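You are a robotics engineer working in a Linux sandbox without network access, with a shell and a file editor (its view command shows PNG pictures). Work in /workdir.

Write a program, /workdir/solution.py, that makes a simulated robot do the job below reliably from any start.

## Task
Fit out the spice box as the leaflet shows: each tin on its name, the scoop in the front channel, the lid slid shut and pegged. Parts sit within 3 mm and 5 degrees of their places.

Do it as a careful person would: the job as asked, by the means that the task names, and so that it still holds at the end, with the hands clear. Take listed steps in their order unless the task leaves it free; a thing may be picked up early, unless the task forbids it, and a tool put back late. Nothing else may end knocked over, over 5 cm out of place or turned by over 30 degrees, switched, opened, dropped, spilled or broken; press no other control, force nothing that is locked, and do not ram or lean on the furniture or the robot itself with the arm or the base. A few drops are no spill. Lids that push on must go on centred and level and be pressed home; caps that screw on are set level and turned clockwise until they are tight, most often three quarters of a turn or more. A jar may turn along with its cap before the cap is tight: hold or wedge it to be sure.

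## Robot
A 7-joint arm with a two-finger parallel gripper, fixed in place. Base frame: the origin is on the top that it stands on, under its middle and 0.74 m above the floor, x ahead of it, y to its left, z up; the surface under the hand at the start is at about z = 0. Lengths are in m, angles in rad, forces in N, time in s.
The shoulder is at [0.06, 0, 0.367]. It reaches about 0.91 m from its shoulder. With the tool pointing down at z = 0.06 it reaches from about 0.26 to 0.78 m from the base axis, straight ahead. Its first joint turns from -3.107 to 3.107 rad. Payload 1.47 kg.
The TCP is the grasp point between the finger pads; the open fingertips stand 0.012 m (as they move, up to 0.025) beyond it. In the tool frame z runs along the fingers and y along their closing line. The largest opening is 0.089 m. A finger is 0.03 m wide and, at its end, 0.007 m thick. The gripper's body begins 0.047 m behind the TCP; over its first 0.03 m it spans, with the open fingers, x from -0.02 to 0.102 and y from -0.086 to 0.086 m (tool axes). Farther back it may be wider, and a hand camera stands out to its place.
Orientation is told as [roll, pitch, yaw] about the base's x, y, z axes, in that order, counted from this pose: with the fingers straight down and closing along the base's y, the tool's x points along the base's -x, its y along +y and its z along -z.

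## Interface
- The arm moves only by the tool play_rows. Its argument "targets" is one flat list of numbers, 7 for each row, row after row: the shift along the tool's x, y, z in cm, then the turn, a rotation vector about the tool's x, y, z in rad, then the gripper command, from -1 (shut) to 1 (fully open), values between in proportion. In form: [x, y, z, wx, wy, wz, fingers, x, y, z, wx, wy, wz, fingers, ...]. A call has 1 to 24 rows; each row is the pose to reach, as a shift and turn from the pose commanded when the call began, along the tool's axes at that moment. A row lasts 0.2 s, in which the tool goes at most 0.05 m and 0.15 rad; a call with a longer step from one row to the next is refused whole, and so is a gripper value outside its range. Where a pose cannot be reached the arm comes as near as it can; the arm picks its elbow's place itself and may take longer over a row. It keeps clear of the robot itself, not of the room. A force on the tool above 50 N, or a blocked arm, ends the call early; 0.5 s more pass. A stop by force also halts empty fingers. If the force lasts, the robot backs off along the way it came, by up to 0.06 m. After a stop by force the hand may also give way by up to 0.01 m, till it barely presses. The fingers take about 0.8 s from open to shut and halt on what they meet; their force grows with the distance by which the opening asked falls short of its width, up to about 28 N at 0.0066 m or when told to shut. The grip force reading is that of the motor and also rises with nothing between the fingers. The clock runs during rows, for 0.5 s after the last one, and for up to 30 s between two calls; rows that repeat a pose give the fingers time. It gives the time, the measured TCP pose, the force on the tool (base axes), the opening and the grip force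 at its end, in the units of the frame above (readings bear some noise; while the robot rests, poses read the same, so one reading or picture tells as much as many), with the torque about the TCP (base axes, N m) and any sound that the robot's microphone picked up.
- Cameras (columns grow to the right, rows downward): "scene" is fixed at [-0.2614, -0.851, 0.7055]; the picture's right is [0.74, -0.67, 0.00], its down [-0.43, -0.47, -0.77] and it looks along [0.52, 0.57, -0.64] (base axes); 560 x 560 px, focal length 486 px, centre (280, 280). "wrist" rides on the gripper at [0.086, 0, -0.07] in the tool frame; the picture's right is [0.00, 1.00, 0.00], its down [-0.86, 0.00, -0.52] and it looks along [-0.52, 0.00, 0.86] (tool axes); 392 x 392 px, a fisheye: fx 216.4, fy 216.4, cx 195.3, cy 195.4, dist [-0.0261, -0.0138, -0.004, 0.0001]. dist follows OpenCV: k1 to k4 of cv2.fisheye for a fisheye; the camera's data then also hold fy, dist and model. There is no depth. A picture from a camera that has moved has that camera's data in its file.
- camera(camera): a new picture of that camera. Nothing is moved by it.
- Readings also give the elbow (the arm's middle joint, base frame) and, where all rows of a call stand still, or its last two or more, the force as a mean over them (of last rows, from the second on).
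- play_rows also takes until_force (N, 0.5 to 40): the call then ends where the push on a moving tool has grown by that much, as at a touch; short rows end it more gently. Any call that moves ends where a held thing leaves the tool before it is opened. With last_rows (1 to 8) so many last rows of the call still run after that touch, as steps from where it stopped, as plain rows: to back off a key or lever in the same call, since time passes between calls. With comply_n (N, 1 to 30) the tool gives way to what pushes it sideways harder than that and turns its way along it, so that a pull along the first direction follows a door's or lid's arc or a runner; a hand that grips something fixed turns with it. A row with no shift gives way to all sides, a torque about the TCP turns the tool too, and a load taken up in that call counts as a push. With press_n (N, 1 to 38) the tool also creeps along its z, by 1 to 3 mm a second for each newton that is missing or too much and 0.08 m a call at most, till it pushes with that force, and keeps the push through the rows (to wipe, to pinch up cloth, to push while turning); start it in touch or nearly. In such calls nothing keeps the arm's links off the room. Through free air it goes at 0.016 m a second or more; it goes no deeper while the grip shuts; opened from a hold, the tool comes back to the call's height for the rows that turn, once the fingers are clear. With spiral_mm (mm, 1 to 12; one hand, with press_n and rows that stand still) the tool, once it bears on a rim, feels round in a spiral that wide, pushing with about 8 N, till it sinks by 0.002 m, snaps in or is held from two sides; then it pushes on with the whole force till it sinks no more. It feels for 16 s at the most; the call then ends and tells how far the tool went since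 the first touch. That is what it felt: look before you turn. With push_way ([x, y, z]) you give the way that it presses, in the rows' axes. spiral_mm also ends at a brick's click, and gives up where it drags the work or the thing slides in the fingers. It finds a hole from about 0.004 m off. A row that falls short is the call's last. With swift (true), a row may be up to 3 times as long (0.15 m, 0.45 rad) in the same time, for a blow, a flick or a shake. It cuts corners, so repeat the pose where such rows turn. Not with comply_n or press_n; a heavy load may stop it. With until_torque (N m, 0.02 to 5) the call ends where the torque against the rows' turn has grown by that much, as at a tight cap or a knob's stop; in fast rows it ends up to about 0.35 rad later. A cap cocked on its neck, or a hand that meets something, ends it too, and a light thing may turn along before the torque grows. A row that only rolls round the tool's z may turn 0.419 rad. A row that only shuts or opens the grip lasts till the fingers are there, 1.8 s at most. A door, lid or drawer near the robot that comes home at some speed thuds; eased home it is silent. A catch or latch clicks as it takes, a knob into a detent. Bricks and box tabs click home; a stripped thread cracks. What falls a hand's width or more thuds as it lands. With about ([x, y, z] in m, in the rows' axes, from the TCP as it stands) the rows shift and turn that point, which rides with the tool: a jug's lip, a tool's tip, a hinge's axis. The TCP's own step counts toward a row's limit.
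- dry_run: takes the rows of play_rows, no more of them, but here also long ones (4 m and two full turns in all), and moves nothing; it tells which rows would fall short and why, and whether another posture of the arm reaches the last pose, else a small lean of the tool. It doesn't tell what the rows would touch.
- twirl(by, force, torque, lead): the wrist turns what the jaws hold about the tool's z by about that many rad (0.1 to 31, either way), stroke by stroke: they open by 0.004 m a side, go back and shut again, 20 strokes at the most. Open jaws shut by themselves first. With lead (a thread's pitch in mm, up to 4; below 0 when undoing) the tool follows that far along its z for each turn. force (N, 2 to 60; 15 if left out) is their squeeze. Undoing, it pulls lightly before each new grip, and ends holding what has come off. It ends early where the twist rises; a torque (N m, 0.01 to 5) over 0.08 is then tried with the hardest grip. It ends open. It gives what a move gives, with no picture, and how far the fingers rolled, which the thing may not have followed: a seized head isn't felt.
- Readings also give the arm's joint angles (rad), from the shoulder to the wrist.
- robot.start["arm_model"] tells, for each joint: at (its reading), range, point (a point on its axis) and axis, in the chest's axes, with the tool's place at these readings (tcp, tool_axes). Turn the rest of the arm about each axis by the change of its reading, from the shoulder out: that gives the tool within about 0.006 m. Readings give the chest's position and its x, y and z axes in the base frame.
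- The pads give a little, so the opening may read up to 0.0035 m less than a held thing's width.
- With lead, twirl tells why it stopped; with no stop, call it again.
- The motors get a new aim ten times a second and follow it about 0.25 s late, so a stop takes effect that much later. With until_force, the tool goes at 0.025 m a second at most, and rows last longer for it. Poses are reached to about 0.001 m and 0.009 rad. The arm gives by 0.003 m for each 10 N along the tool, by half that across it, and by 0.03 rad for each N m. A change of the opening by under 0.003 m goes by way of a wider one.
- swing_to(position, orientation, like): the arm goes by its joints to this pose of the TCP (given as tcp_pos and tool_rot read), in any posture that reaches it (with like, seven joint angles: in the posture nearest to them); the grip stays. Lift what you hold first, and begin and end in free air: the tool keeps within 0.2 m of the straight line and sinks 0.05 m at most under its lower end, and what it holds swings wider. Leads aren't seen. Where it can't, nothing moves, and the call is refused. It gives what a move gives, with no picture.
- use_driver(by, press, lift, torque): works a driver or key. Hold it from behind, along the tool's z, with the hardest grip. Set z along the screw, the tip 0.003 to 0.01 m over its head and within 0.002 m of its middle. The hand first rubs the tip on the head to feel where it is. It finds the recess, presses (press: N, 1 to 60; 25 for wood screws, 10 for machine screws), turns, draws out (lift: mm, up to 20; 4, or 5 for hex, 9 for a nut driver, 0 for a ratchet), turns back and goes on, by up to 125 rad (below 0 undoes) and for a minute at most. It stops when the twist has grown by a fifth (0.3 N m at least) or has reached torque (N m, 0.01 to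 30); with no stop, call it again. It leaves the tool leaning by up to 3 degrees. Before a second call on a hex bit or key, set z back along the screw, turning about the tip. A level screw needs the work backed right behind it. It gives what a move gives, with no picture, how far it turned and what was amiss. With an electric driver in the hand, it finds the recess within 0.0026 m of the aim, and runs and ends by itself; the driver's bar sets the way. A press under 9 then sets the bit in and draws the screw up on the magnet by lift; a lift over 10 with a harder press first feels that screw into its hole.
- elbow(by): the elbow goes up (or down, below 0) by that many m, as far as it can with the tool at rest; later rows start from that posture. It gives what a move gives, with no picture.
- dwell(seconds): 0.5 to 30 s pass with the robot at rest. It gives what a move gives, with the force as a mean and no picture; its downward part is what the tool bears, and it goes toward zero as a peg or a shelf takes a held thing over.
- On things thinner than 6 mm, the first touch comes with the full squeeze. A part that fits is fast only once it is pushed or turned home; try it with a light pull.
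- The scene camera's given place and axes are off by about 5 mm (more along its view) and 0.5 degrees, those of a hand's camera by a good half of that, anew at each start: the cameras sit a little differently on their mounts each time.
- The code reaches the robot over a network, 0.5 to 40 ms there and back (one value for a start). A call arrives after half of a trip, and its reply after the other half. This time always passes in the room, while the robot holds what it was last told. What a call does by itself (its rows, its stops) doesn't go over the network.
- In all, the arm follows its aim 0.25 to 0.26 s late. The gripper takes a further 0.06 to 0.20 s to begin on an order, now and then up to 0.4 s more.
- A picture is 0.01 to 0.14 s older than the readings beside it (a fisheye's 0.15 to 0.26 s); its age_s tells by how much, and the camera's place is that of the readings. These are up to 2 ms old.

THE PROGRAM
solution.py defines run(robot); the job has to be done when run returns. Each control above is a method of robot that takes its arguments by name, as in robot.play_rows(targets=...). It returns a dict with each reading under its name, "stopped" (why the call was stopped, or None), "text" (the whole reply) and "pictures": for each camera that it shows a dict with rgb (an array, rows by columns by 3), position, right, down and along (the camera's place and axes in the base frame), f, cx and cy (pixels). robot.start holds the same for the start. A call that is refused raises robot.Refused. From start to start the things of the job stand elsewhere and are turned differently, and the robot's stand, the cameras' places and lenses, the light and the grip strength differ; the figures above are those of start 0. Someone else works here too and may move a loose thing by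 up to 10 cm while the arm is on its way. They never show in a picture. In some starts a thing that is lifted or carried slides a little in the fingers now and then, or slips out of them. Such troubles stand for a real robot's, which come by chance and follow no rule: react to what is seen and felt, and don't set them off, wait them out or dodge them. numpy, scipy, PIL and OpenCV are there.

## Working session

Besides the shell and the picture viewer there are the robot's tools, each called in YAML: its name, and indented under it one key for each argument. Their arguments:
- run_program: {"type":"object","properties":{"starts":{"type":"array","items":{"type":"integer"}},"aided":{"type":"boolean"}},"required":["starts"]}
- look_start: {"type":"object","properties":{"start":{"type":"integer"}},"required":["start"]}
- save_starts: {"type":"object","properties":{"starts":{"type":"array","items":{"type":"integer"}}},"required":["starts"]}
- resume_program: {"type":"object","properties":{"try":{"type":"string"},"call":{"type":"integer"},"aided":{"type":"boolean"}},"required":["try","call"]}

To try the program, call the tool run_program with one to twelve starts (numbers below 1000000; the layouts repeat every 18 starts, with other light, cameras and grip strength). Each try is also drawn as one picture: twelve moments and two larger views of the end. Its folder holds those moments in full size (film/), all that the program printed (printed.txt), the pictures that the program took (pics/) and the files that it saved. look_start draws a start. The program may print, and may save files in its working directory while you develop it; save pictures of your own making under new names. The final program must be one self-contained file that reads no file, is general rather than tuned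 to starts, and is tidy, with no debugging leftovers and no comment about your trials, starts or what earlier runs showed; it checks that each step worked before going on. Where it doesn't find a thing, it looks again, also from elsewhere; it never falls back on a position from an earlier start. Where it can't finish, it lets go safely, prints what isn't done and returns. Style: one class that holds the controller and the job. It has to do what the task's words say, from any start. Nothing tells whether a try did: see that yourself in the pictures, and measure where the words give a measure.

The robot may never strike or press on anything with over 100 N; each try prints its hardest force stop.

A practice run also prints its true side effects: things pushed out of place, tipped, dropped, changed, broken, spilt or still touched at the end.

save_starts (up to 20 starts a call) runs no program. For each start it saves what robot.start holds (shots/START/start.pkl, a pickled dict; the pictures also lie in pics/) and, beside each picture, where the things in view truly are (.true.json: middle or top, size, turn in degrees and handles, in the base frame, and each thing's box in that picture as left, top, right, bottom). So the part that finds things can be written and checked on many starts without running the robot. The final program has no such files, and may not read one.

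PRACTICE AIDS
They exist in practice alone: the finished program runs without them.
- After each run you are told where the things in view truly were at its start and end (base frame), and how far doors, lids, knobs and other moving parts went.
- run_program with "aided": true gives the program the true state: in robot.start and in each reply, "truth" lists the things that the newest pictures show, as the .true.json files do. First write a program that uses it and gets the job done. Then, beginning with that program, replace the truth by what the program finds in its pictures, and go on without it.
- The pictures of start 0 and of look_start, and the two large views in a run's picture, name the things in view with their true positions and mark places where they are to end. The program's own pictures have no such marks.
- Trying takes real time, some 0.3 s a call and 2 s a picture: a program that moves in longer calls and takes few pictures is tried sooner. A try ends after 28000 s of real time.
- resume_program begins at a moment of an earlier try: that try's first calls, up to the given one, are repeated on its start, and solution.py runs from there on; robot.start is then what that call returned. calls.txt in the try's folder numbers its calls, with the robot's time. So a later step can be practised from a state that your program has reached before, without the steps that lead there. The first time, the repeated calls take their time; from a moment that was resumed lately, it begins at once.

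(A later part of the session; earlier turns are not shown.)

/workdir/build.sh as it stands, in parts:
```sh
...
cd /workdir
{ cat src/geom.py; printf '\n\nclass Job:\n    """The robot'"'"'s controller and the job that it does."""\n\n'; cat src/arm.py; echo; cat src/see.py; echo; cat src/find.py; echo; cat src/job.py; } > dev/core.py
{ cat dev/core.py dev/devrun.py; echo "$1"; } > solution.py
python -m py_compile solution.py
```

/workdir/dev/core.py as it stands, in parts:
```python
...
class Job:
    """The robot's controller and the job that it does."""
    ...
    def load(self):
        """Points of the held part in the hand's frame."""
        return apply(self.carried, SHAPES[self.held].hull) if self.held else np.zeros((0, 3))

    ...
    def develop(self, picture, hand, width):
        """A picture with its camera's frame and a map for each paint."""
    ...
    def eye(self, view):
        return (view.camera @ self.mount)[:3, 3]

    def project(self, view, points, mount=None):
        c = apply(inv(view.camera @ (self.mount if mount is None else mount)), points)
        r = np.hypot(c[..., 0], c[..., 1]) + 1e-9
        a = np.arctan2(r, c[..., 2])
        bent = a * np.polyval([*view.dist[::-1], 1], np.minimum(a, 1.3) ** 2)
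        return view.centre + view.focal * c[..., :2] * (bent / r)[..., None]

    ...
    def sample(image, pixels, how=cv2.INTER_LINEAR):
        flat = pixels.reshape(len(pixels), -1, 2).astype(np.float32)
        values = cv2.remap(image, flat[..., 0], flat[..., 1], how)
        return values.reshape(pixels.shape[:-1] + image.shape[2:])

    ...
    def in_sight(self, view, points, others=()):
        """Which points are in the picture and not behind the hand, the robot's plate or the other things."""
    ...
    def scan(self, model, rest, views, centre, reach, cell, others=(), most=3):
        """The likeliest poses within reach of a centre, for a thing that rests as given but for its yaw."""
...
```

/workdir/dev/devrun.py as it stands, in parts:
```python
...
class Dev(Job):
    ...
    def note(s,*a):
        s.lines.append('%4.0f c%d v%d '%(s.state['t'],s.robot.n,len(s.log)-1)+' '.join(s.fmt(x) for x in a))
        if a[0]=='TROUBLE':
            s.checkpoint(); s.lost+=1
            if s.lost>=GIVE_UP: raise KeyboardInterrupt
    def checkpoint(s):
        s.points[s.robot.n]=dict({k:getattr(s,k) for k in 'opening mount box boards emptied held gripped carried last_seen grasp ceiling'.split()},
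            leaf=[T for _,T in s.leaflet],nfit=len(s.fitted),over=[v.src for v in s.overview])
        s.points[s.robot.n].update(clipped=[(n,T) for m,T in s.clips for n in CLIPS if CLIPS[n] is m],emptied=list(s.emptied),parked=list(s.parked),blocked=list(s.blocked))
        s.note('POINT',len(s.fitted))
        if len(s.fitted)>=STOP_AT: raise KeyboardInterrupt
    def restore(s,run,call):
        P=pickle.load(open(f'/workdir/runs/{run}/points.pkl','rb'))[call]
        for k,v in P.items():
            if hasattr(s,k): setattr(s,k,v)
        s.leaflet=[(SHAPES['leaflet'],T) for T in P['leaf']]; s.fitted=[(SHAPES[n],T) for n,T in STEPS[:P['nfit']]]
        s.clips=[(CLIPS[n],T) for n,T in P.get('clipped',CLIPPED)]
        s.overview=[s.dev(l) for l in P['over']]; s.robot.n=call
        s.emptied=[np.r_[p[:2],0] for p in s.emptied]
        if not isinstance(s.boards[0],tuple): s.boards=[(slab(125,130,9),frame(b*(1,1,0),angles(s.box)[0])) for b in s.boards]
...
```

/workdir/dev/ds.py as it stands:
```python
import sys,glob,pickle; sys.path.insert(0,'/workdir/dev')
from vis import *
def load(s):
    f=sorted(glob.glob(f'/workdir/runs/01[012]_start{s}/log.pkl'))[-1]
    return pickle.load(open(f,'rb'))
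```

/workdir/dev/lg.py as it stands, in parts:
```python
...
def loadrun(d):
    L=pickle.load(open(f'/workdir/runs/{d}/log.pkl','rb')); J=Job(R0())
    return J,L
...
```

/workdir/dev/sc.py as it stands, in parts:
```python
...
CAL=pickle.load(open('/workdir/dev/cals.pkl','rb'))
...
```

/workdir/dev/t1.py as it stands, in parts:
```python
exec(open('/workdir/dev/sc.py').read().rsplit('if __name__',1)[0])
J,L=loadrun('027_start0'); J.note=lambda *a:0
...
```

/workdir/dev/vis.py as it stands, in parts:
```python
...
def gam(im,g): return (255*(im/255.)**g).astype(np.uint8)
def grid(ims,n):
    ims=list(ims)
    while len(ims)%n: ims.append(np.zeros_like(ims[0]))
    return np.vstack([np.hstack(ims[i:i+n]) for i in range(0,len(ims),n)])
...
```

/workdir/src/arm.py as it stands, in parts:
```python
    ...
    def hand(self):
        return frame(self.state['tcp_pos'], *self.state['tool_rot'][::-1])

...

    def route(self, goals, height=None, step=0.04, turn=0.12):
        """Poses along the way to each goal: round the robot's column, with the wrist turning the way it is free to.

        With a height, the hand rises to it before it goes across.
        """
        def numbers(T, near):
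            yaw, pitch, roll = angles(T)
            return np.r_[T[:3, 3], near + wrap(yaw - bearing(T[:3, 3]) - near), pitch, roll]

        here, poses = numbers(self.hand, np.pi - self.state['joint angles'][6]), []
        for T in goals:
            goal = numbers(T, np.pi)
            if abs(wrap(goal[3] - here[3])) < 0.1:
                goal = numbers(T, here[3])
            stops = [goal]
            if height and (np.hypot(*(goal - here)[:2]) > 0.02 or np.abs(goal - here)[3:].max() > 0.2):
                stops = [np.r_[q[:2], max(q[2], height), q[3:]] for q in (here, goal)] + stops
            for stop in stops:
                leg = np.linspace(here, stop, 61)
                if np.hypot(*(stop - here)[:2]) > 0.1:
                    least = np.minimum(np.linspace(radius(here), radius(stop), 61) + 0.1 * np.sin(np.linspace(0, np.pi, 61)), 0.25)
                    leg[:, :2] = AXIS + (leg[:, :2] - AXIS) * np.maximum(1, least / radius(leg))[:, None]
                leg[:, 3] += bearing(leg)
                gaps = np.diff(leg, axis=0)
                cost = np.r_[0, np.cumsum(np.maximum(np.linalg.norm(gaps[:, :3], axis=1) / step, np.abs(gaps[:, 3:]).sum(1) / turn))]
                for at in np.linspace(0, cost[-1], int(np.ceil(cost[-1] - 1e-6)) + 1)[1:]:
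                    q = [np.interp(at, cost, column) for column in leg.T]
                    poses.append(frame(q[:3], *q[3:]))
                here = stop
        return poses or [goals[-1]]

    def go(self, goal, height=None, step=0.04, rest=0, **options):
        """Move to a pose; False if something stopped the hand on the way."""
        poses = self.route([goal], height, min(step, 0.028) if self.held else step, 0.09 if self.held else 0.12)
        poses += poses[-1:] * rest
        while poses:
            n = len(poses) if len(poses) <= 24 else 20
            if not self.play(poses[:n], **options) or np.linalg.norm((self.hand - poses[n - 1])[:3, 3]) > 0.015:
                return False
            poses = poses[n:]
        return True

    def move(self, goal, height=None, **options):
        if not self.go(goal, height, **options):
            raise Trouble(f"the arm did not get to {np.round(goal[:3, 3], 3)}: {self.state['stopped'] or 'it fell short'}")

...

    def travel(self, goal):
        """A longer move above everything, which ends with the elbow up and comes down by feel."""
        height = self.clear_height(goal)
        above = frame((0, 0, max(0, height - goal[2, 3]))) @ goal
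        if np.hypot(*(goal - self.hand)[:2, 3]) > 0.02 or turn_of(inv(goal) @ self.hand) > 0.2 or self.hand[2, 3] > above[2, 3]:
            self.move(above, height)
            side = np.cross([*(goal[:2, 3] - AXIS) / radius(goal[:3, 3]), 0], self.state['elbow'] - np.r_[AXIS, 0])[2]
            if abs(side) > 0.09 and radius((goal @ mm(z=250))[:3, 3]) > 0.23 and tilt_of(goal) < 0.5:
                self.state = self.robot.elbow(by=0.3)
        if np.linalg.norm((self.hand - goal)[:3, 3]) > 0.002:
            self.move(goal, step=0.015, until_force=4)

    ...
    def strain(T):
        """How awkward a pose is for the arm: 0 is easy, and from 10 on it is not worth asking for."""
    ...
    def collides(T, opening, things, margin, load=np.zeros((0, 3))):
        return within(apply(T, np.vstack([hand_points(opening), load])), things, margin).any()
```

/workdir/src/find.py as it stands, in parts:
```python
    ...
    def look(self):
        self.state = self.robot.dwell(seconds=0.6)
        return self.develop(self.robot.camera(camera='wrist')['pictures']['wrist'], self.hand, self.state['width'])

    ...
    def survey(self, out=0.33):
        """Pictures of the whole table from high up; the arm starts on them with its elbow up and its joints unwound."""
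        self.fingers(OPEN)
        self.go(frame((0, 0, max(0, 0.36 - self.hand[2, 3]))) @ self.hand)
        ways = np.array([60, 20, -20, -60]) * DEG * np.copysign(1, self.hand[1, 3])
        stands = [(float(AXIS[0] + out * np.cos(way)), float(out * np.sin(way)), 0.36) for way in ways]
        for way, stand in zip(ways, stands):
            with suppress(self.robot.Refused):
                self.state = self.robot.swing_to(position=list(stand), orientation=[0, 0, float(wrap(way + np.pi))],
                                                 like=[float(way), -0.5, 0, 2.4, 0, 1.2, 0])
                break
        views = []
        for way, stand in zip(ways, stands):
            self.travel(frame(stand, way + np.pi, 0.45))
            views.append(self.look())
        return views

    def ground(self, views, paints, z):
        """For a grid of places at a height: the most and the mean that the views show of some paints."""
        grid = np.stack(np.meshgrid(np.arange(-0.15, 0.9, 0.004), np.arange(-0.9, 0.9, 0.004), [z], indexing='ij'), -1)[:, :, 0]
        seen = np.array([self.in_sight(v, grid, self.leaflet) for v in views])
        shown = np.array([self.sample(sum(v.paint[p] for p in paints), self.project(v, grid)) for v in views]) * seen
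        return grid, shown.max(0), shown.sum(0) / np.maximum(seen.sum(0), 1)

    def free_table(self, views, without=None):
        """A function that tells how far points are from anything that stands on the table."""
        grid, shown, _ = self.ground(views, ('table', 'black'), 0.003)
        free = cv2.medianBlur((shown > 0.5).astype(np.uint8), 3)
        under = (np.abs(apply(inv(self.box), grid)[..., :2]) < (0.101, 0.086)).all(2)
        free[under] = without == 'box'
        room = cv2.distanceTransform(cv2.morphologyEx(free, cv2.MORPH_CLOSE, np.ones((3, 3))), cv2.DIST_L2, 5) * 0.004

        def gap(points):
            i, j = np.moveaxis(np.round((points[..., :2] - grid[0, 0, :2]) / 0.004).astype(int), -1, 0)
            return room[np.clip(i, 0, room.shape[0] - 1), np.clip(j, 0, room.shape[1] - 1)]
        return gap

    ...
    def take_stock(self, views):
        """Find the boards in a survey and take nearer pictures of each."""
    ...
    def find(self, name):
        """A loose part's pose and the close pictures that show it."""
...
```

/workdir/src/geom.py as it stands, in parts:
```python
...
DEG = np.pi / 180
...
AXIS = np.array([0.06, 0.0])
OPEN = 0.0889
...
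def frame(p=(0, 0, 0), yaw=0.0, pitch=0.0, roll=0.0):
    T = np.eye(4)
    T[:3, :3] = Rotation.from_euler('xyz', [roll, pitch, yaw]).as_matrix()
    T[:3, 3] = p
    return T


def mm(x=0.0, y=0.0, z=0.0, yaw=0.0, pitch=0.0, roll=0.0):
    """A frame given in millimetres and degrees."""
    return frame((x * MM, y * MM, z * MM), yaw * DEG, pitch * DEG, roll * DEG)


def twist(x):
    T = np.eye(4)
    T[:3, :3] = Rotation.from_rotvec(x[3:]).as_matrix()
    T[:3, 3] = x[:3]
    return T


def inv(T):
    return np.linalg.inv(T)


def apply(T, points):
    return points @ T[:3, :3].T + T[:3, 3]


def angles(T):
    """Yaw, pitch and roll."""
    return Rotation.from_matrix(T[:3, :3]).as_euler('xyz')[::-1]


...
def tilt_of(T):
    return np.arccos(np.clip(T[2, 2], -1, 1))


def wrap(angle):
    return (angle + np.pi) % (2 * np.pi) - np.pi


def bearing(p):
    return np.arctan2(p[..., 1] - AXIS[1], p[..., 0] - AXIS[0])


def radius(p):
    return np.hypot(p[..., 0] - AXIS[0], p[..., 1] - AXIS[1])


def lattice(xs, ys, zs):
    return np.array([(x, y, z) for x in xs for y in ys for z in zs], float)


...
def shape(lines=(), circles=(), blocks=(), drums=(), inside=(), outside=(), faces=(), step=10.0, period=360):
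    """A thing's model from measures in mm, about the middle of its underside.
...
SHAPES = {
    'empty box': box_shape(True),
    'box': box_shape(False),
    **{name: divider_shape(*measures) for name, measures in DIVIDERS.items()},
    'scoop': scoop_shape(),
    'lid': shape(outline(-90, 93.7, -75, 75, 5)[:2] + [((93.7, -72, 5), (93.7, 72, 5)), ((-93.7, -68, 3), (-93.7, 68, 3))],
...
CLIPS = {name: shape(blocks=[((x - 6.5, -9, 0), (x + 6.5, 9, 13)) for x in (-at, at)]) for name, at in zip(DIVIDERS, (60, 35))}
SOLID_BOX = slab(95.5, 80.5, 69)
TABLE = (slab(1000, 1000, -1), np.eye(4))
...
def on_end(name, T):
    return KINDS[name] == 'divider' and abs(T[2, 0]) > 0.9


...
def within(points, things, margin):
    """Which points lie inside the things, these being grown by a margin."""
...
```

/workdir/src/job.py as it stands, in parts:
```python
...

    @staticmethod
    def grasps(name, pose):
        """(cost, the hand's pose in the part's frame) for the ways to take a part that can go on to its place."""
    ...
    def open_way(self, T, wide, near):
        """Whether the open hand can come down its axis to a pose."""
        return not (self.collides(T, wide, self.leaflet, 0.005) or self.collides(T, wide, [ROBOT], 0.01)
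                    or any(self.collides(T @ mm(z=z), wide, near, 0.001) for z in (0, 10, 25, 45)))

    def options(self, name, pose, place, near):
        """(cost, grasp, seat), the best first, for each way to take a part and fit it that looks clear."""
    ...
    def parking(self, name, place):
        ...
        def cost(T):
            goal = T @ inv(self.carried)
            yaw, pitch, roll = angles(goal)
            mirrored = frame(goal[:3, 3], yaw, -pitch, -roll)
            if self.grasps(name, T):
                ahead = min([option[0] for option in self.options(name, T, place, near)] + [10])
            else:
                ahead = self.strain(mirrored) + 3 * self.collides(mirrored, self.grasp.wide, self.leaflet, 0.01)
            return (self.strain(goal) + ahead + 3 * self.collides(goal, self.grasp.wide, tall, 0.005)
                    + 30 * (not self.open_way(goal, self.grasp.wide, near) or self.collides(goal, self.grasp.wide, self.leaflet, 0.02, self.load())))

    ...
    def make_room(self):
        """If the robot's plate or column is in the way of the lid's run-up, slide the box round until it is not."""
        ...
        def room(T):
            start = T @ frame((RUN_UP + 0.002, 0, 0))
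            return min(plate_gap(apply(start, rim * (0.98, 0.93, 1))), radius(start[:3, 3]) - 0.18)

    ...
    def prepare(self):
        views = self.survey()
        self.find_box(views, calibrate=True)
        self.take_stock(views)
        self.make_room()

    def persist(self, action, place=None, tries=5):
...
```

```bash
cd /workdir; grep -v -E "UNREACH|guess|POINT" runs/033*/notes.txt | cut -c1-170; grep -c UNREACH runs/033*/notes.txt
```

```text
 242 c174 v-1 STOP stopped in row 1: the held thing left the tool; the commanded pose is now the measured one <416.7 46.3 99.9|89.7 -0.1 -0.3>
 260 c188 v3 spot short divider 0.48 <417.0 23.2 12.4|-90.4 0.0 90.0>
 260 c188 v3 inspect short divider 0.77 <415.7 23.5 28.1|-89.9 -0.1 110.8>
 260 c188 v3 notches 0.988 0.013
 260 c188 v3 regrasp 12.7 <-8.1 17.1 15.5|-28.4 -10.2 -108.2> 0.0428 0.0548
 297 c199 v3 grip short divider 0.0427 <-1.1 0.1 -0.9|0.1 0.0 0.2> True
 300 c203 v3 park 10.5 0.3 <539.6 -43.6 17.3|100.0 0.0 110.0> <561.4 -49.4 27.9|99.6 30.0 -0.9>
 318 c208 v3 laid <539.7 -43.2 17.9|99.9 0.2 110.0>
 341 c227 v7 spot short divider 0.94 <537.0 -42.6 2.4|101.8 0.0 90.0>
 341 c227 v7 notches 0.731 0.024
 341 c227 v7 regrasp 6.9 <3.9 25.8 22.0|-40.0 0.0 -90.0> 0.044 0.056
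 364 c234 v7 STOP stopped in row 2: the arm was blocked (hand on something outside); the commanded pose is now the measured one <557.5 -17.5 48.6|101.7 39.8 -0.5>
 364 c234 v7 TROUBLE the hand did not get to [ 0.555 -0.02   0.045]: stopped in row 2: the arm was blocked (hand on something outside); the commanded pose is now the meas
 386 c252 v11 spot short divider 0.93 <537.1 -42.5 2.4|101.8 0.0 90.0>
 386 c252 v11 notches 0.748 0.014
 386 c252 v11 regrasp 7.0 <0.2 26.1 22.0|30.0 -0.0 -90.0> 0.044 0.056
 386 c253 v11 regrasp 7.0 <-3.9 25.8 22.0|-140.0 0.0 90.0> 0.044 0.056
 386 c254 v11 regrasp 7.1 <0.2 26.1 22.0|-150.0 0.0 90.0> 0.044 0.056
 386 c255 v11 regrasp 7.1 <-7.9 24.7 22.0|-130.0 0.0 90.0> 0.044 0.056
 386 c256 v11 regrasp 7.2 <-7.8 26.1 22.0|30.0 -0.0 -90.0> 0.044 0.056
 386 c257 v11 regrasp 7.2 <8.2 26.1 22.0|30.0 -0.0 -90.0> 0.044 0.056
 395 c259 v11 STOP stopped in row 4: the arm was blocked (hand on something outside); the commanded pose is now the measured one <564.3 -30.1 139.0|-155.0 -3.5 0.5>
 395 c259 v11 TROUBLE the arm did not get to [ 0.563 -0.059  0.126]: stopped in row 4: the arm was blocked (hand on something outside); the commanded pose is now the meas
 396 c260 v11 STOP stopped in row 3: the arm was blocked (hand on something outside); the commanded pose is now the measured one <559.0 -31.1 144.4|-154.6 -4.9 0.4>
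 408 c265 v12 spot short divider 0.98 <415.8 -115.6 10.0|89.9 0.0 0.0>
 408 c266 v12 take short divider 0.0 <415.8 -93.6 60.0|89.9 0.0 0.0>
 412 c270 v13 spot short divider 0.97 <415.8 -115.6 10.0|89.9 0.0 0.0>
 422 c275 v13 grip short divider 0.0048 <0.4 0.4 -0.3|-0.2 -0.1 -0.3> False
 434 c283 v14 truth [-1.3  0.5 -0.1] tilt 0 exp 0 w 4.8
 447 c290 v14 wall -1.0 -2.1
 453 c295 v14 down short divider <0.4 -0.0 37.5|-0.4 -0.4 -0.1>
 455 c297 v14 home <-0.2 -0.2 32.3|-0.3 -0.5 0.0>
 459 c299 v14 home <-0.1 0.4 -0.0|0.2 -0.1 0.2>
 465 c306 v15 seated short divider 1.0 0.73 <0.4 -0.1 -0.2|0.2 0.0 0.0>
5
```

```bash
cd /workdir; ls runs/033_start2/film; python - <<'E'
import cv2,glob,numpy as np,pickle
fs=sorted(glob.glob('/workdir/runs/033_start2/film/*.png'))
ims=[cv2.resize(cv2.imread(f),(520,520)) for f in fs[3:9]]
for im,f in zip(ims,fs[3:9]): cv2.putText(im,f.split('/')[-1],(5,20),0,.6,(0,0,255),2)
cv2.imwrite('/workdir/v/a.png',np.vstack([np.hstack(ims[:3]),np.hstack(ims[3:])]))
L=pickle.load(open('/workdir/runs/033_start2/log.pkl','rb'))
for i,l in enumerate(L): print(i,round(l['t']),np.round(l['q'],2))
E
sed -n 228,262p runs/033_start2/calls.txt | cut -c1-150
```

```text
00_239s.png
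01_254s.png
02_280s.png
03_296s.png
04_315s.png
05_334s.png
06_374s.png
07_395s.png
08_416s.png
09_440s.png
10_463s.png
11_465s.png
0 246 [ 0.36 -0.22 -0.14  2.54 -0.04  0.82  1.83]
1 251 [ 0.47 -0.42 -0.48  2.93 -0.33  0.62  0.23]
2 255 [ 0.47  0.   -0.43  2.68 -0.01  0.45  0.85]
3 260 [ 0.46  0.01 -0.35  2.68  0.01  0.46 -0.85]
4 326 [-0.25  0.72  0.5   1.35  2.79 -1.16 -1.45]
5 331 [-0.63  0.68  0.81  1.8   2.53 -0.93 -2.62]
6 335 [-0.38  0.94  0.53  1.31  2.64 -1.03 -1.96]
7 341 [-0.7   1.6   1.66  1.44  1.52 -1.65 -3.06]
8 371 [-0.3   0.72  0.59  1.39  2.73 -1.16 -1.44]
9 376 [-0.68  0.71  0.88  1.81  2.48 -0.95 -2.57]
10 379 [-0.42  0.94  0.6   1.33  2.59 -1.03 -1.92]
11 386 [-0.7   1.6   1.65  1.45  1.53 -1.65 -3.06]
12 408 [-0.69  0.38  0.62  2.21  2.79 -0.66 -1.32]
13 412 [-0.68  0.54  0.57  2.07  2.67 -0.65 -1.37]
14 434 [-0.12  0.35  1.04  2.42  2.6  -0.61 -2.67]
15 465 [-0.45  0.28  1.34  2.55  2.63 -0.58 -2.7 ]
228 349.2 s dry_run
229 354.6 s play_rows
230 358.1 s play_rows
231 360.6 s play_rows
232 361.9 s play_rows
233 363.0 s play_rows
234 363.8 s play_rows
235 364.9 s play_rows
236 366.5 s play_rows
237 368.2 s play_rows
238 369.5 s elbow
239 370.6 s dwell
240 370.6 s camera
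241 374.1 s play_rows
242 374.8 s play_rows
243 375.9 s dwell
244 375.9 s camera
245 378.2 s play_rows
246 379.4 s dwell
247 379.4 s camera
248 383.1 s play_rows
249 384.0 s elbow
250 384.7 s play_rows
251 385.9 s dwell
252 385.9 s camera
253 393.6 s dry_run
254 393.6 s dry_run
255 393.6 s dry_run
256 393.6 s dry_run
257 393.7 s dry_run
258 393.7 s dry_run
259 395.0 s play_rows
260 396.0 s play_rows
261 396.8 s play_rows
262 405.4 s play_rows
```

View /workdir/v/a.png

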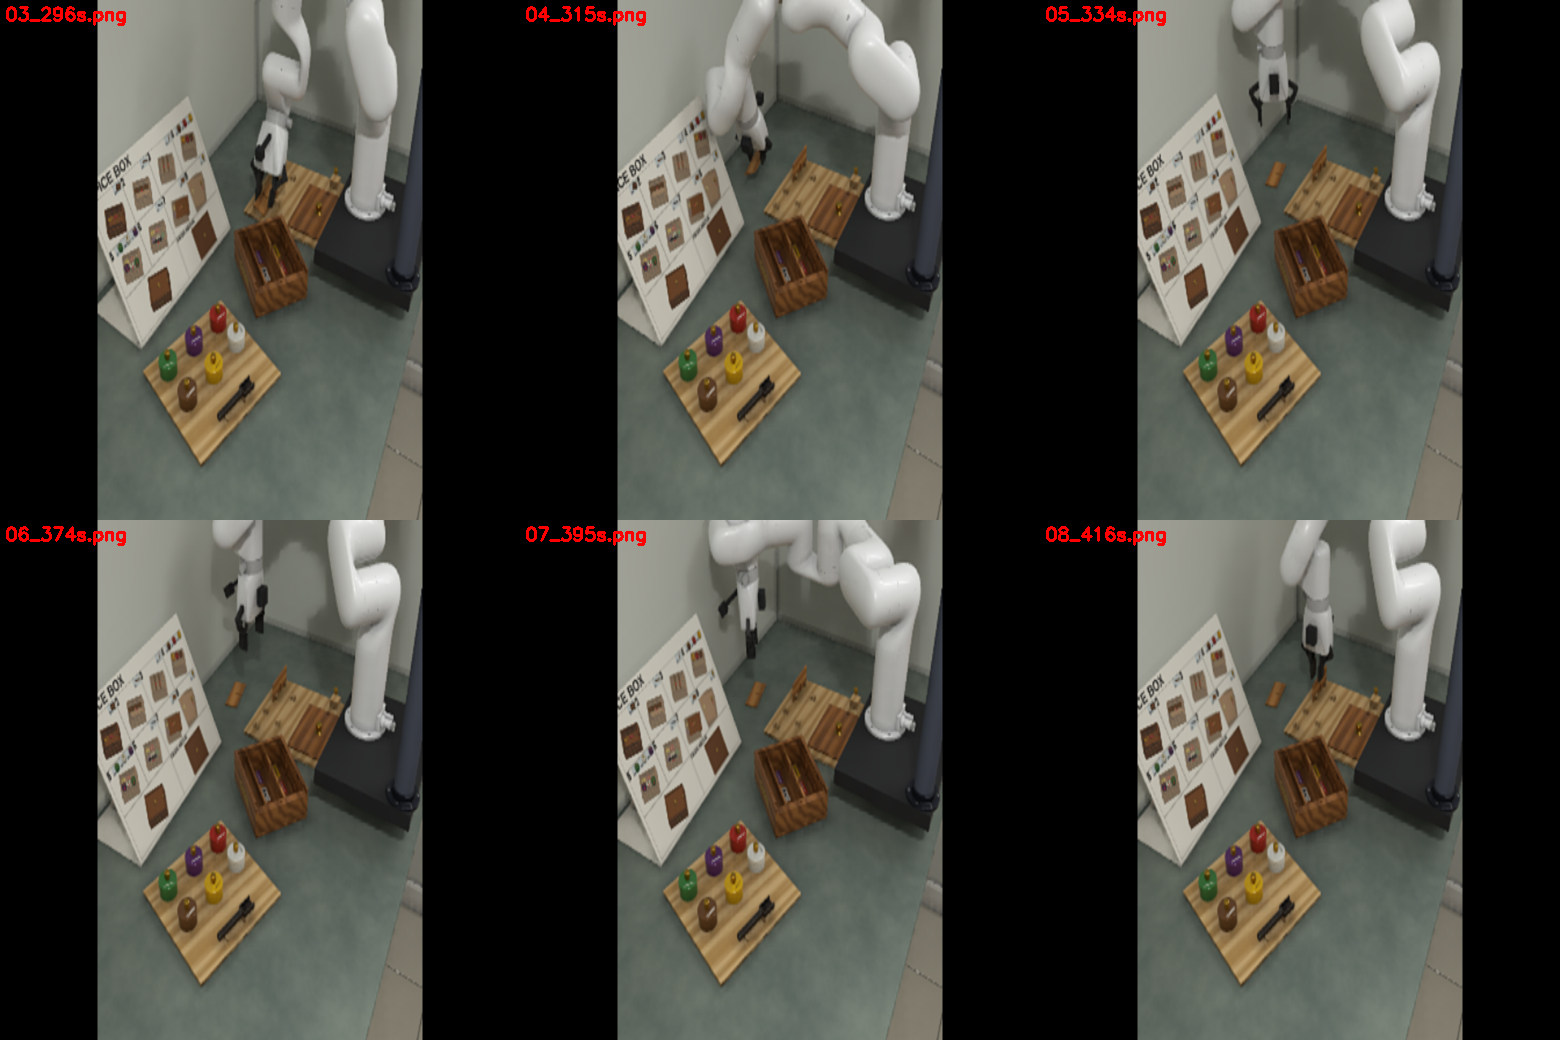

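```bash
cd /workdir; cat dev/kin.py | head -30; cat dev/sc.py | head -20; python - <<'E'
import pickle,numpy as np
s=pickle.load(open('/workdir/shots/0/start.pkl','rb'))
m=s['arm_model']; print(m)
E
```

```text
import numpy as np, pickle
from scipy.spatial.transform import Rotation as Rot
M=pickle.load(open('/workdir/shots/2/start.pkl','rb'))['arm_model']
def fk(q):
    T=np.eye(4); pts=[]
    for a,p,d in zip(M['axis'],M['point'],np.array(q)-M['at']):
        pts.append((T@np.r_[p,1])[:3]+[0,0,.3669])
        S=np.eye(4); S[:3,:3]=Rot.from_rotvec(np.array(a)/np.linalg.norm(a)*d).as_matrix(); S[:3,3]=p-S[:3,:3]@p; T=T@S
    return (T@np.r_[M['tcp'],1])[:3]+[0,0,.3669],T[:3,:3]@np.array(M['tool_axes']).T,np.array(pts)
if __name__=='__main__':
    p,R,pts=fk(np.zeros(7)); print(p.round(4),R.round(3),pts.round(4))
    for s in (18,20):
        L,_=pickle.load(open(f'/workdir/runs/010_start{s}/log.pkl','rb'))
        for l in L:
            p,R,pts=fk(l['q']); H=l['hand']; rel=(np.arctan2(H[1,0],H[0,0])-np.arctan2(H[1,3],H[0,3]-.06))%(2*np.pi)
            print(l['tag'][:8],H[:3,3].round(2),'rel',int(np.degrees(rel)),np.round(l['q'],1),'elb',pts[3].round(2))
exec(open('/workdir/dev/r1.py').read().split("if __name__")[0])
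import warnings,time; warnings.filterwarnings('ignore',message='Gimbal')
from ds import load
CAL=pickle.load(open('/workdir/dev/cals.pkl','rb'))
def dsviews(tag):
    for s in range(18,36):
        L,T=load(s); J=Job(R0()); J.note=lambda *a:0; J.mount,J.box=CAL[s]
        V=[J.develop(l['pic'],l['hand'],l['width']) for l in L if l['tag']==tag]
        if V: yield s,J,V,[t for t in T if t['name']==tag]
if __name__=='__main__':
    ims=[]
    for s,J,V,ts in dsviews('spice scoop'):
        t=ts[0]; T=frame([*t['centre'][:2],0.016],np.radians(t['yaw']))
        print(s%18,[np.round(apply(inv(T),J.eye(v))*1e3) for v in V])
        im=rect(J,V[0],T,-65,65,-20,20,12,4); cv2.putText(im,str(s%18),(30,50),0,.7,(0,0,255),2); ims.append(im)
    cv2.imwrite('v/a.png',grid(ims,3))
{'at': [-0.90111, -0.34069, 0.26145, 2.58134, 0.11118, 0.89326, 2.41728], 'range': [[-3.05433, 3.05433], [-2.02458, 2.05949], [-3.05433, 3.05433], [-0.05236, 3.15905], [-3.05433, 3.05433], [-1.65806, 3.10669], [-3.05433, 3.05433]], 'point': [[0.06, 0.0, 0.0], [0.06, 0.0, 0.0], [-0.0008, 0.0767, 0.2762], [0.0395, 0.0477, 0.2931], [0.2813, -0.1546, 0.1384], [0.2813, -0.1546, 0.1384], [0.3383, -0.2049, 0.0414]], 'axis': [[0.0, 0.0, 1.0], [0.784, 0.6207, 0.0], [-0.2074, 0.2619, 0.9425], [0.6061, 0.7907, -0.0864], [0.5837, -0.516, -0.6269], [0.6623, 0.7492, 0.0001], [0.0, 0.0001, -1.0]], 'slides': [False, False, False, False, False, False, False], 'tcp': [0.3383, -0.2049, -0.1084], 'tool_axes': [[-1.0, -0.0004, 0.0], [-0.0004, 1.0, 0.0001], [0.0, 0.0001, -1.0]]}
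```

```bash
cd /workdir; cat dev/ds.py | head; cat > dev/w1.py <<'E'
exec(open('/workdir/dev/sc.py').read().rsplit('if __name__',1)[0])
ims=[]
for s in range(18,36):
    L,T=load(s); J=Job(R0()); J.note=lambda *a:0; J.mount,J.box=CAL[s]
    if s==18: print(sorted({l['tag'] for l in L}))
    V=[J.develop(l['pic'],l['hand'],l['width']) for l in L[:4]]
    lf=[t for t in T if 'leaflet' in t['name']]
    grid_=np.stack(np.meshgrid(np.arange(1.1,-0.3,-0.005),np.arange(1,-1,-0.005),[0.003],indexing='ij'),-1)[:,:,0]
    seen=np.array([J.in_sight(v,grid_) for v in V]); w=seen/np.array([np.linalg.norm(J.project(v,grid_)-195,axis=2)+60 for v in V])
    k=w.argmax(0); rgb=np.array([J.sample(v.rgb,J.project(v,grid_)) for v in V]); im=np.take_along_axis(rgb,k[None,...,None],0)[0]*seen.any(0)[...,None]
    tb=(np.array([J.sample(v.paint['table'],J.project(v,grid_)) for v in V])*seen).max(0)>.5
    im=gam(im[:,:,::-1].clip(0,255),.8).copy()
    e=cv2.morphologyEx(cv2.medianBlur(tb.astype(np.uint8),5),cv2.MORPH_GRADIENT,np.ones((2,2)))>0; im[e]=(0,255,0)
    px=lambda p:(int((1-p[1])/.005),int((1.1-p[0])/.005))
    cv2.circle(im,px((.06,0)),120,(255,0,0),1)
    if lf:
        P=frame([*lf[0]['centre'][:2],0],np.radians(lf[0]['yaw'])); cv2.line(im,px(apply(P,np.array([-1,.1,0]))),px(apply(P,np.array([1,.1,0]))),(0,0,255),1)
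    cv2.putText(im,str(s%18),(5,22),0,.7,(0,0,255),2); ims.append(im)
cv2.imwrite('v/a.png',grid(ims,4))
E
python dev/w1.py
```

```text
import sys,glob,pickle; sys.path.insert(0,'/workdir/dev')
from vis import *
def load(s):
    f=sorted(glob.glob(f'/workdir/runs/01[012]_start{s}/log.pkl'))[-1]
    return pickle.load(open(f,'rb'))
['box', 'cumin tin', 'lid peg', 'long divider', 'salt tin', 'short divider', 'sliding lid', 'spice scoop', 'survey', 'turmeric tin']
```

View /workdir/v/a.png

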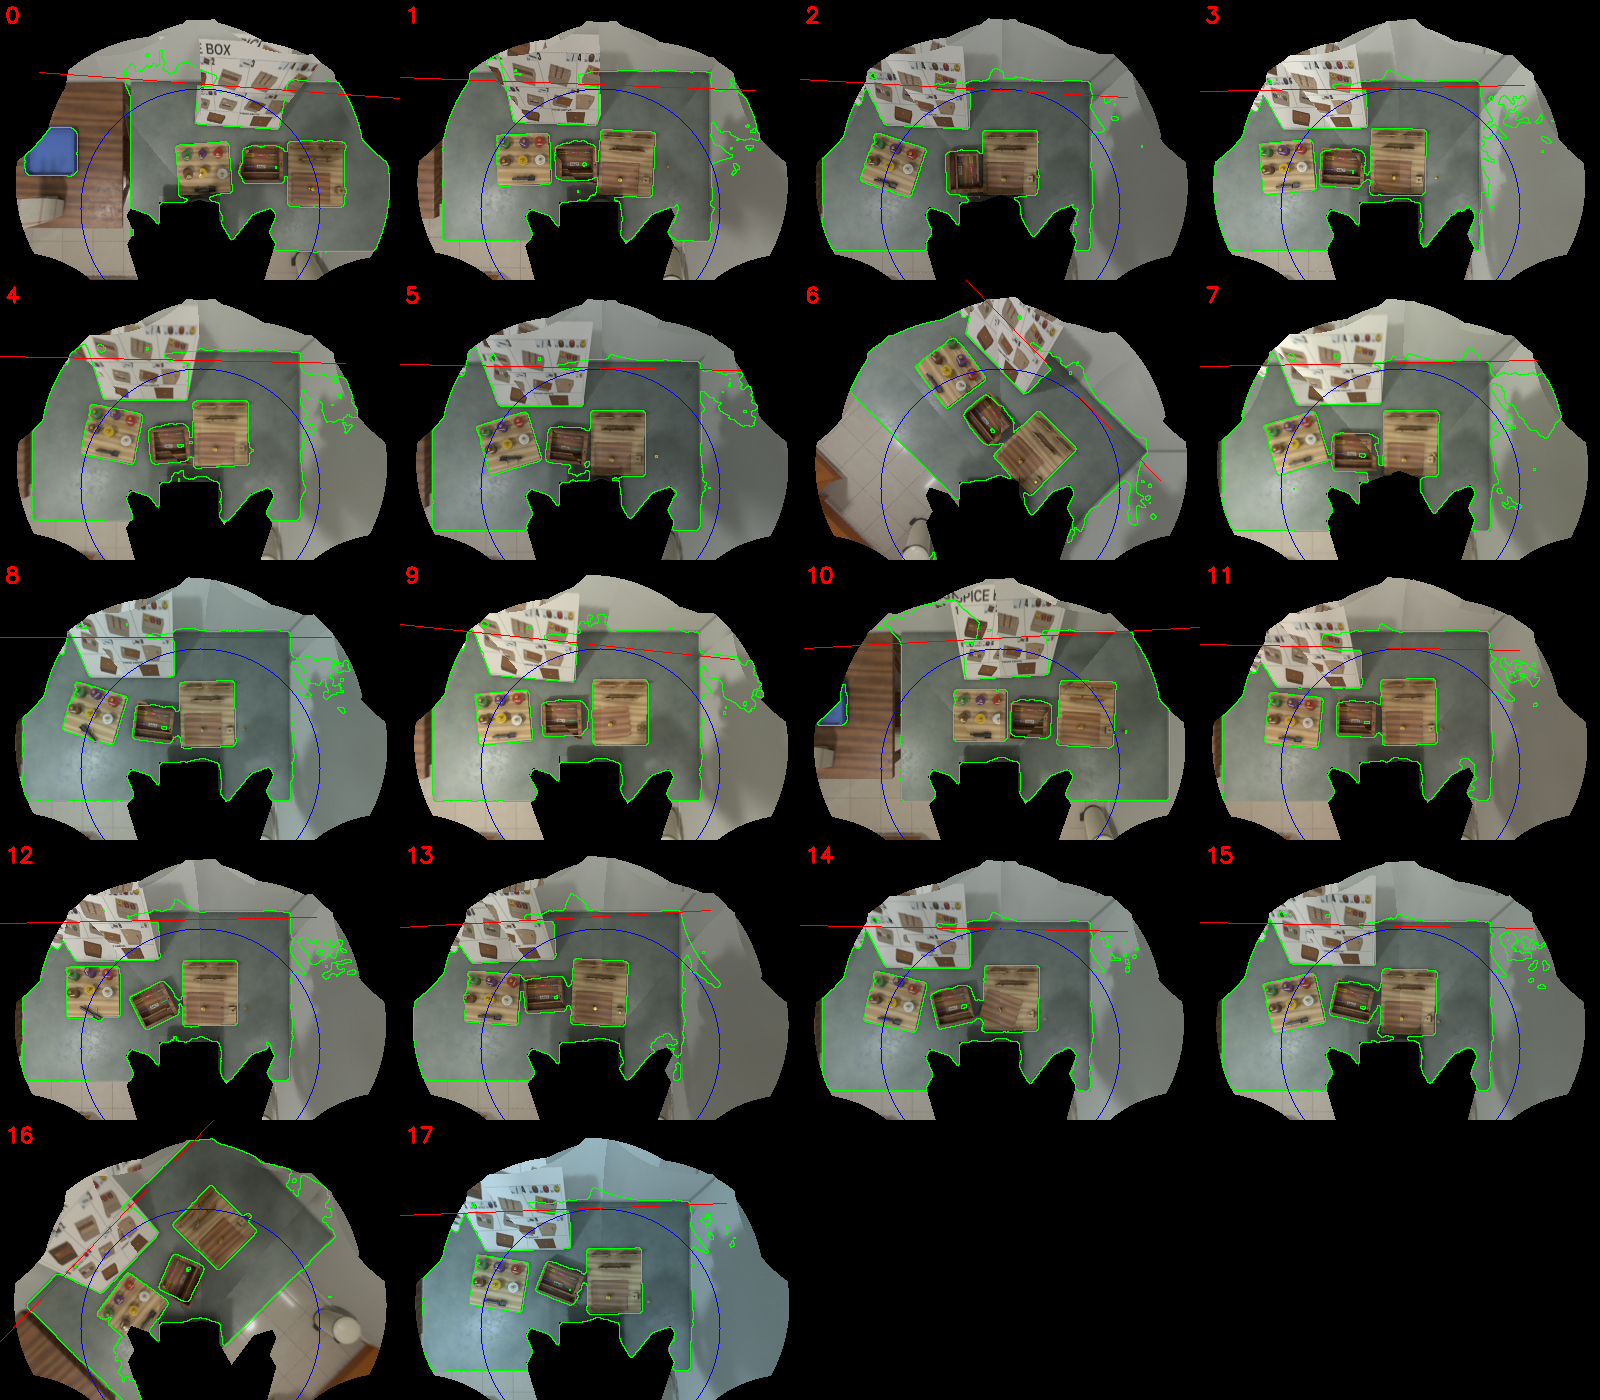

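```bash
cd /workdir; sed -i 's/self\.leaflet/self.room/g' src/*.py; python - <<'E'
p='src/arm.py'; s=open(p).read()
s=s.replace("self.room = []           # (model, pose), once seen","self.room = []              # (model, pose) of the leaflet and the walls, once seen")
a=s.index("    def route(self"); b=s.index("    def go(self")
s=s[:a]+'''    def route(self, goals, height=None, step=0.04, turn=0.12):
        """Poses along the way to each goal: round the robot's column, with the wrist turning the way it is free to.

        With a height, the hand rises to it before it goes across. Its lean changes straight
        from one direction to the other, since a lean that circles would wind the wrist up.
        """
        def numbers(T, near):
            local = frame(yaw=-bearing(T[:3, 3])) @ T
            lean = np.cross((0, 0, 1), local[:3, 2]) / np.sinc(tilt_of(T) / np.pi)
            return np.r_[T[:3, 3], near + wrap(angles(twist(np.r_[0, 0, 0, -lean]) @ local)[0] - near), lean[:2]]

        def turns(leg):
            about_z = Rotation.from_rotvec(np.outer(bearing(leg), (0, 0, 1))), Rotation.from_rotvec(np.outer(leg[:, 3], (0, 0, 1)))
            return about_z[0] * Rotation.from_rotvec(np.c_[leg[:, 4:], np.zeros(len(leg))]) * about_z[1]

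        joints = self.state['joint angles']
        here, poses = numbers(self.hand, np.pi - joints[6] - joints[4] * np.cos(joints[5])), []
        for T in goals:
            goal = numbers(T, np.pi)
            if abs(wrap(goal[3] - here[3])) < 0.1:
                goal = numbers(T, here[3])
            stops = [goal]
            if height and (np.hypot(*(goal - here)[:2]) > 0.02 or np.abs(goal - here)[3:].max() > 0.2):
                stops = [np.r_[q[:2], max(q[2], height), q[3:]] for q in (here, goal)] + stops
            for stop in stops:
                leg = np.linspace(here, stop, 61)
                if np.hypot(*(stop - here)[:2]) > 0.1:
                    least = np.minimum(np.linspace(radius(here), radius(stop), 61) + 0.1 * np.sin(np.linspace(0, np.pi, 61)), 0.25)
                    leg[:, :2] = AXIS + (leg[:, :2] - AXIS) * np.maximum(1, least / radius(leg))[:, None]
                gaps = np.linalg.norm(np.diff(leg[:, :3], axis=0), axis=1) / step, (turns(leg[1:]) * turns(leg[:-1]).inv()).magnitude() / turn
                cost = np.r_[0, np.cumsum(np.maximum(*gaps))]
                for at in np.linspace(0, cost[-1], int(np.ceil(cost[-1] - 1e-6)) + 1)[1:]:
                    q = np.array([[np.interp(at, cost, column) for column in leg.T]])
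                    poses.append(twist(np.r_[q[0, :3], turns(q).as_rotvec()[0]]))
                here = stop
        return poses or [goals[-1]]

'''+s[b:]
s=s.replace('''    def travel(self, goal):
        """A longer move above everything, which ends with the elbow up and comes down by feel."""
''','''    def unwind(self, ways, out=0.33):
        """Swing to a pose high up at one of some bearings, with the elbow up and the wrist unwound."""
        for way in map(float, ways):
            with suppress(self.robot.Refused):
                self.state = self.robot.swing_to(position=[float(v) for v in perch(way, out)], orientation=[0, 0, float(wrap(way + np.pi))],
                                                 like=[way, -0.5, 0, 2.4, 0, 1.2, 0])
                return

    def travel(self, goal):
        """A longer move above everything, which ends with the elbow up and comes down by feel."""
        if abs(self.state['joint angles'][4]) > 2 and tilt_of(self.hand) < 0.3 and self.box is not None:
            way = bearing(self.box[:3, 3])
            self.move(frame(perch(way), angles(self.hand)[0] + way - bearing(self.hand[:3, 3])), 0.2)
            self.unwind(way + np.array([0, 0.3, -0.3]))
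            self.note('unwound', np.round(self.state['joint angles'], 2))
''')
a=s.index("    @staticmethod\n    def strain"); b=s.index("    @staticmethod\n    def collides")
s=s[:a]+'''    def strain(self, T):
        """How awkward a pose is for the arm: 0 is easy, and from 10 on it is not worth asking for."""
        p, up, shoulder = T[:3, 3], T[:3, 2], np.r_[AXIS, 0.367]
        radial = np.r_[(p[:2] - AXIS) / radius(p), 0]
        reach = p + 0.247 * up - 0.076 * radial - shoulder
        span = np.linalg.norm(reach)
        steep = min(1.3, 0.22 - np.arcsin(reach[2] / span) + np.arccos(np.clip((span + 0.0347 / span) / 0.7024, -1, 1)))
        # Leaning toward the forearm's own line takes the wrist through its dead centre, where it may flip.
        inward = -up @ radial
        flips = inward > np.cos(steep) - 0.04 and abs(np.cross(radial, up)[2]) < 0.6 * inward
        out = radial if flips else np.cos(steep) * radial - (0, 0, np.sin(steep))
        out = out - up * (out @ up)
        out /= np.linalg.norm(out)
        wrist = p + 0.247 * up - 0.076 * out
        return (np.interp(np.arccos(np.clip(-out @ T[:3, 0], -1, 1)) / DEG, (90, 130, 152, 160), (0, 0.3, 2, 10))
                + np.interp(np.linalg.norm(wrist - shoulder), (0.06, 0.09, 0.15, 0.61, 0.645, 0.655), (10, 1.5, 0, 0, 1, 10))
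                + 4 * flips + 10 * within(wrist[None], self.room, 0.07)[0])

'''+s[b:]
open(p,'w').write(s)

p='src/geom.py'; s=open(p).read()
s=s.replace('''def lattice(xs''','''def perch(way, out=0.33):
    """A point high over the table, at a bearing from the robot."""
    return np.array([AXIS[0] + out * np.cos(way), out * np.sin(way), 0.36])


def lattice(xs''')
open(p,'w').write(s)

p='src/find.py'; s=open(p).read()
a=s.index("        stands = [(float(AXIS[0]"); b=s.index("    def ground(")
s=s[:a]+'''        self.unwind(ways, out)
        views = []
        for way in ways:
            stand = frame(perch(way, out), way + np.pi, 0.45)
            if not self.collides(stand, OPEN, self.room, 0.005):
                self.travel(stand)
                views.append(self.look())
        return views

'''+s[b:]
s=s.replace('''the most and the mean that the views show of some paints."""''','''the most and the mean that the views show of some paints, 0.4 if unseen."""''')
s=s.replace("shown.sum(0) / np.maximum(seen.sum(0), 1)","(shown.sum(0) + 0.04) / (seen.sum(0) + 0.1)")
s=s.replace('''    def free_table(self''','''    def find_walls(self, views):
        """Fit a rectangle to the table's top, and take walls to stand on its edges but for the robot's own."""
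        grid, _, shown = self.ground(views, ('table',), 0.003)

        def rectangle(yaw):
            T = frame(self.box[:3, 3], yaw * DEG)
            votes = np.histogram2d(*apply(inv(T), grid).reshape(-1, 3).T[:2], 240, [(-1.2, 1.2)] * 2, weights=(shown - 0.4).ravel())[0]
            spans = [(100, 140)] * 2
            for axis in (0, 1, 0, 1):
                total = np.cumsum(np.moveaxis(votes, axis, 0)[:, slice(*spans[1 - axis])].sum(1))
                spans[axis] = (total[:100].argmin() + 1, total[140:].argmax() + 141)
            return votes[slice(*spans[0]), slice(*spans[1])].sum(), T, 10 * np.array(spans) - 1200

        _, T, ((x0, x1), (y0, y1)) = max(map(rectangle, range(0, 90, 2)), key=first)
        edges = [T @ mm(yaw=yaw) @ mm(far) for yaw, far in ((0, x1), (90, y1), (180, -x0), (270, -y0))]
        self.room += [(WALL, edge) for edge in edges if apply(inv(edge), np.r_[AXIS, 0])[0] < -0.3]

    def free_table(self''')
open(p,'w').write(s)
p='src/geom.py'; s=open(p).read()
s=s.replace("SOLID_BOX = slab","WALL = shape(blocks=[((0, -2000, 0), (500, 2000, 800))])\nSOLID_BOX = slab")
open(p,'w').write(s)

p='src/job.py'; s=open(p).read()
s=s.replace("""        self.take_stock(views)
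        self.make_room()
""","""        self.find_walls(views)
        self.take_stock(views)
        self.make_room()
""")
s=s.replace("""            yaw, pitch, roll = angles(goal)
            mirrored = frame(goal[:3, 3], yaw, -pitch, -roll)
            if self.grasps(name, T):
                ahead = min([option[0] for option in self.options(name, T, place, near)] + [10])
            else:
                ahead = self.strain(mirrored) + 3 * self.collides(mirrored, self.grasp.wide, self.room, 0.01)
""","""            yaw, pitch, roll = angles(goal)
            if self.grasps(name, T):
                ahead = min([option[0] for option in self.options(name, T, place, near)] + [10])
            else:
                later = T @ mm(40 * T[2, 0], 0, 22, pitch=45 * T[2, 0]) @ mm(z=15) if on_end(name, T) else frame(goal[:3, 3], yaw, -pitch, -roll)
                ahead = min(self.strain(later @ mm(yaw=yaw)) + 10 * self.collides(later @ mm(yaw=yaw), self.grasp.wide, self.room, 0.01) for yaw in (0, 180))
""")
open(p,'w').write(s)
p='dev/devrun.py'; s=open(p).read()
s=s.replace("leaf=[T for _,T in s.leaflet]","leaf=[T for _,T in s.room[:1]]").replace("s.leaflet=[(SHAPES","s.room=[(SHAPES")
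s=s.replace("; s.robot.n=call\n","; s.robot.n=call; s.find_walls(s.overview[:4])\n")
open(p,'w').write(s)
E
./build.sh; cat > dev/w2.py <<'E'
exec(open('/workdir/dev/sc.py').read().rsplit('if __name__',1)[0])
for s in range(18,36):
    L,T=load(s); J=Job(R0()); J.note=lambda *a:0; J.mount,J.box=CAL[s]
    V=[J.develop(l['pic'],l['hand'],l['width']) for l in L[:4]]
    J.room=[(SHAPES['leaflet'],P) for m,P in J.scan(SHAPES['leaflet'],np.eye(4),V,J.box[:2,3],.55,.008,most=1)]
    t=time.time(); J.find_walls(V)
    print(s%18,'%.1fs'%(time.time()-t),[(int(angles(P)[0]/DEG),int(-apply(inv(P),np.r_[AXIS,0])[0]*1e3)) for _,P in J.room[1:]])
# check the q5/q7 sign against logged joints
for run in ('033_start2','031_start16'):
    J,L=loadrun(run)
    for l in L[::4]:
        q=l['q']; H=l['hand']; print(np.round(q,1),'spin %.2f'%((angles(H)[0]-bearing(H[:3,3]))%(2*np.pi)),'est %.2f'%(np.pi-q[6]-q[4]*np.cos(q[5])))
    break
E
python dev/w2.py
```

```text
0 1.4s [(0, 641), (89, 353), (180, 968), (-90, 1496)]
1 1.3s [(0, 685), (89, 796), (-90, 553)]
2 1.4s [(0, 637), (89, 890), (180, 1002), (-90, 449)]
3 1.4s [(0, 632), (89, 903), (180, 987), (-90, 396)]
4 1.4s [(0, 686), (89, 848), (-90, 501)]
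5 1.4s [(0, 643), (89, 841), (-90, 498)]
6 1.4s [(44, 952), (-136, 387), (-46, 659)]
7 1.4s [(0, 635), (89, 901), (180, 1004), (-90, 448)]
8 1.5s [(0, 685), (89, 895), (-90, 454)]
9 1.4s [(0, 682), (89, 846), (-90, 493)]
10 1.6s [(0, 697), (89, 499), (-90, 840)]
11 1.4s [(0, 688), (89, 891), (-90, 448)]
12 1.4s [(0, 683), (89, 894), (-90, 445)]
13 1.4s [(0, 686), (89, 898), (-90, 401)]
14 1.6s [(0, 633), (89, 898), (-90, 451)]
15 1.4s [(0, 632), (89, 892), (-90, 447)]
16 1.4s [(44, 711), (133, 542), (-46, 817)]
17 1.3s [(0, 639), (89, 887), (180, 960), (-90, 452)]
[ 0.4 -0.2 -0.1  2.5 -0.   0.8  1.8] spin 1.34 est 1.33
[-0.3  0.7  0.5  1.3  2.8 -1.2 -1.5] spin 1.70 est 3.48
[-0.3  0.7  0.6  1.4  2.7 -1.2 -1.4] spin 1.74 est 3.48
[-0.7  0.4  0.6  2.2  2.8 -0.7 -1.3] spin 1.69 est 2.25
```

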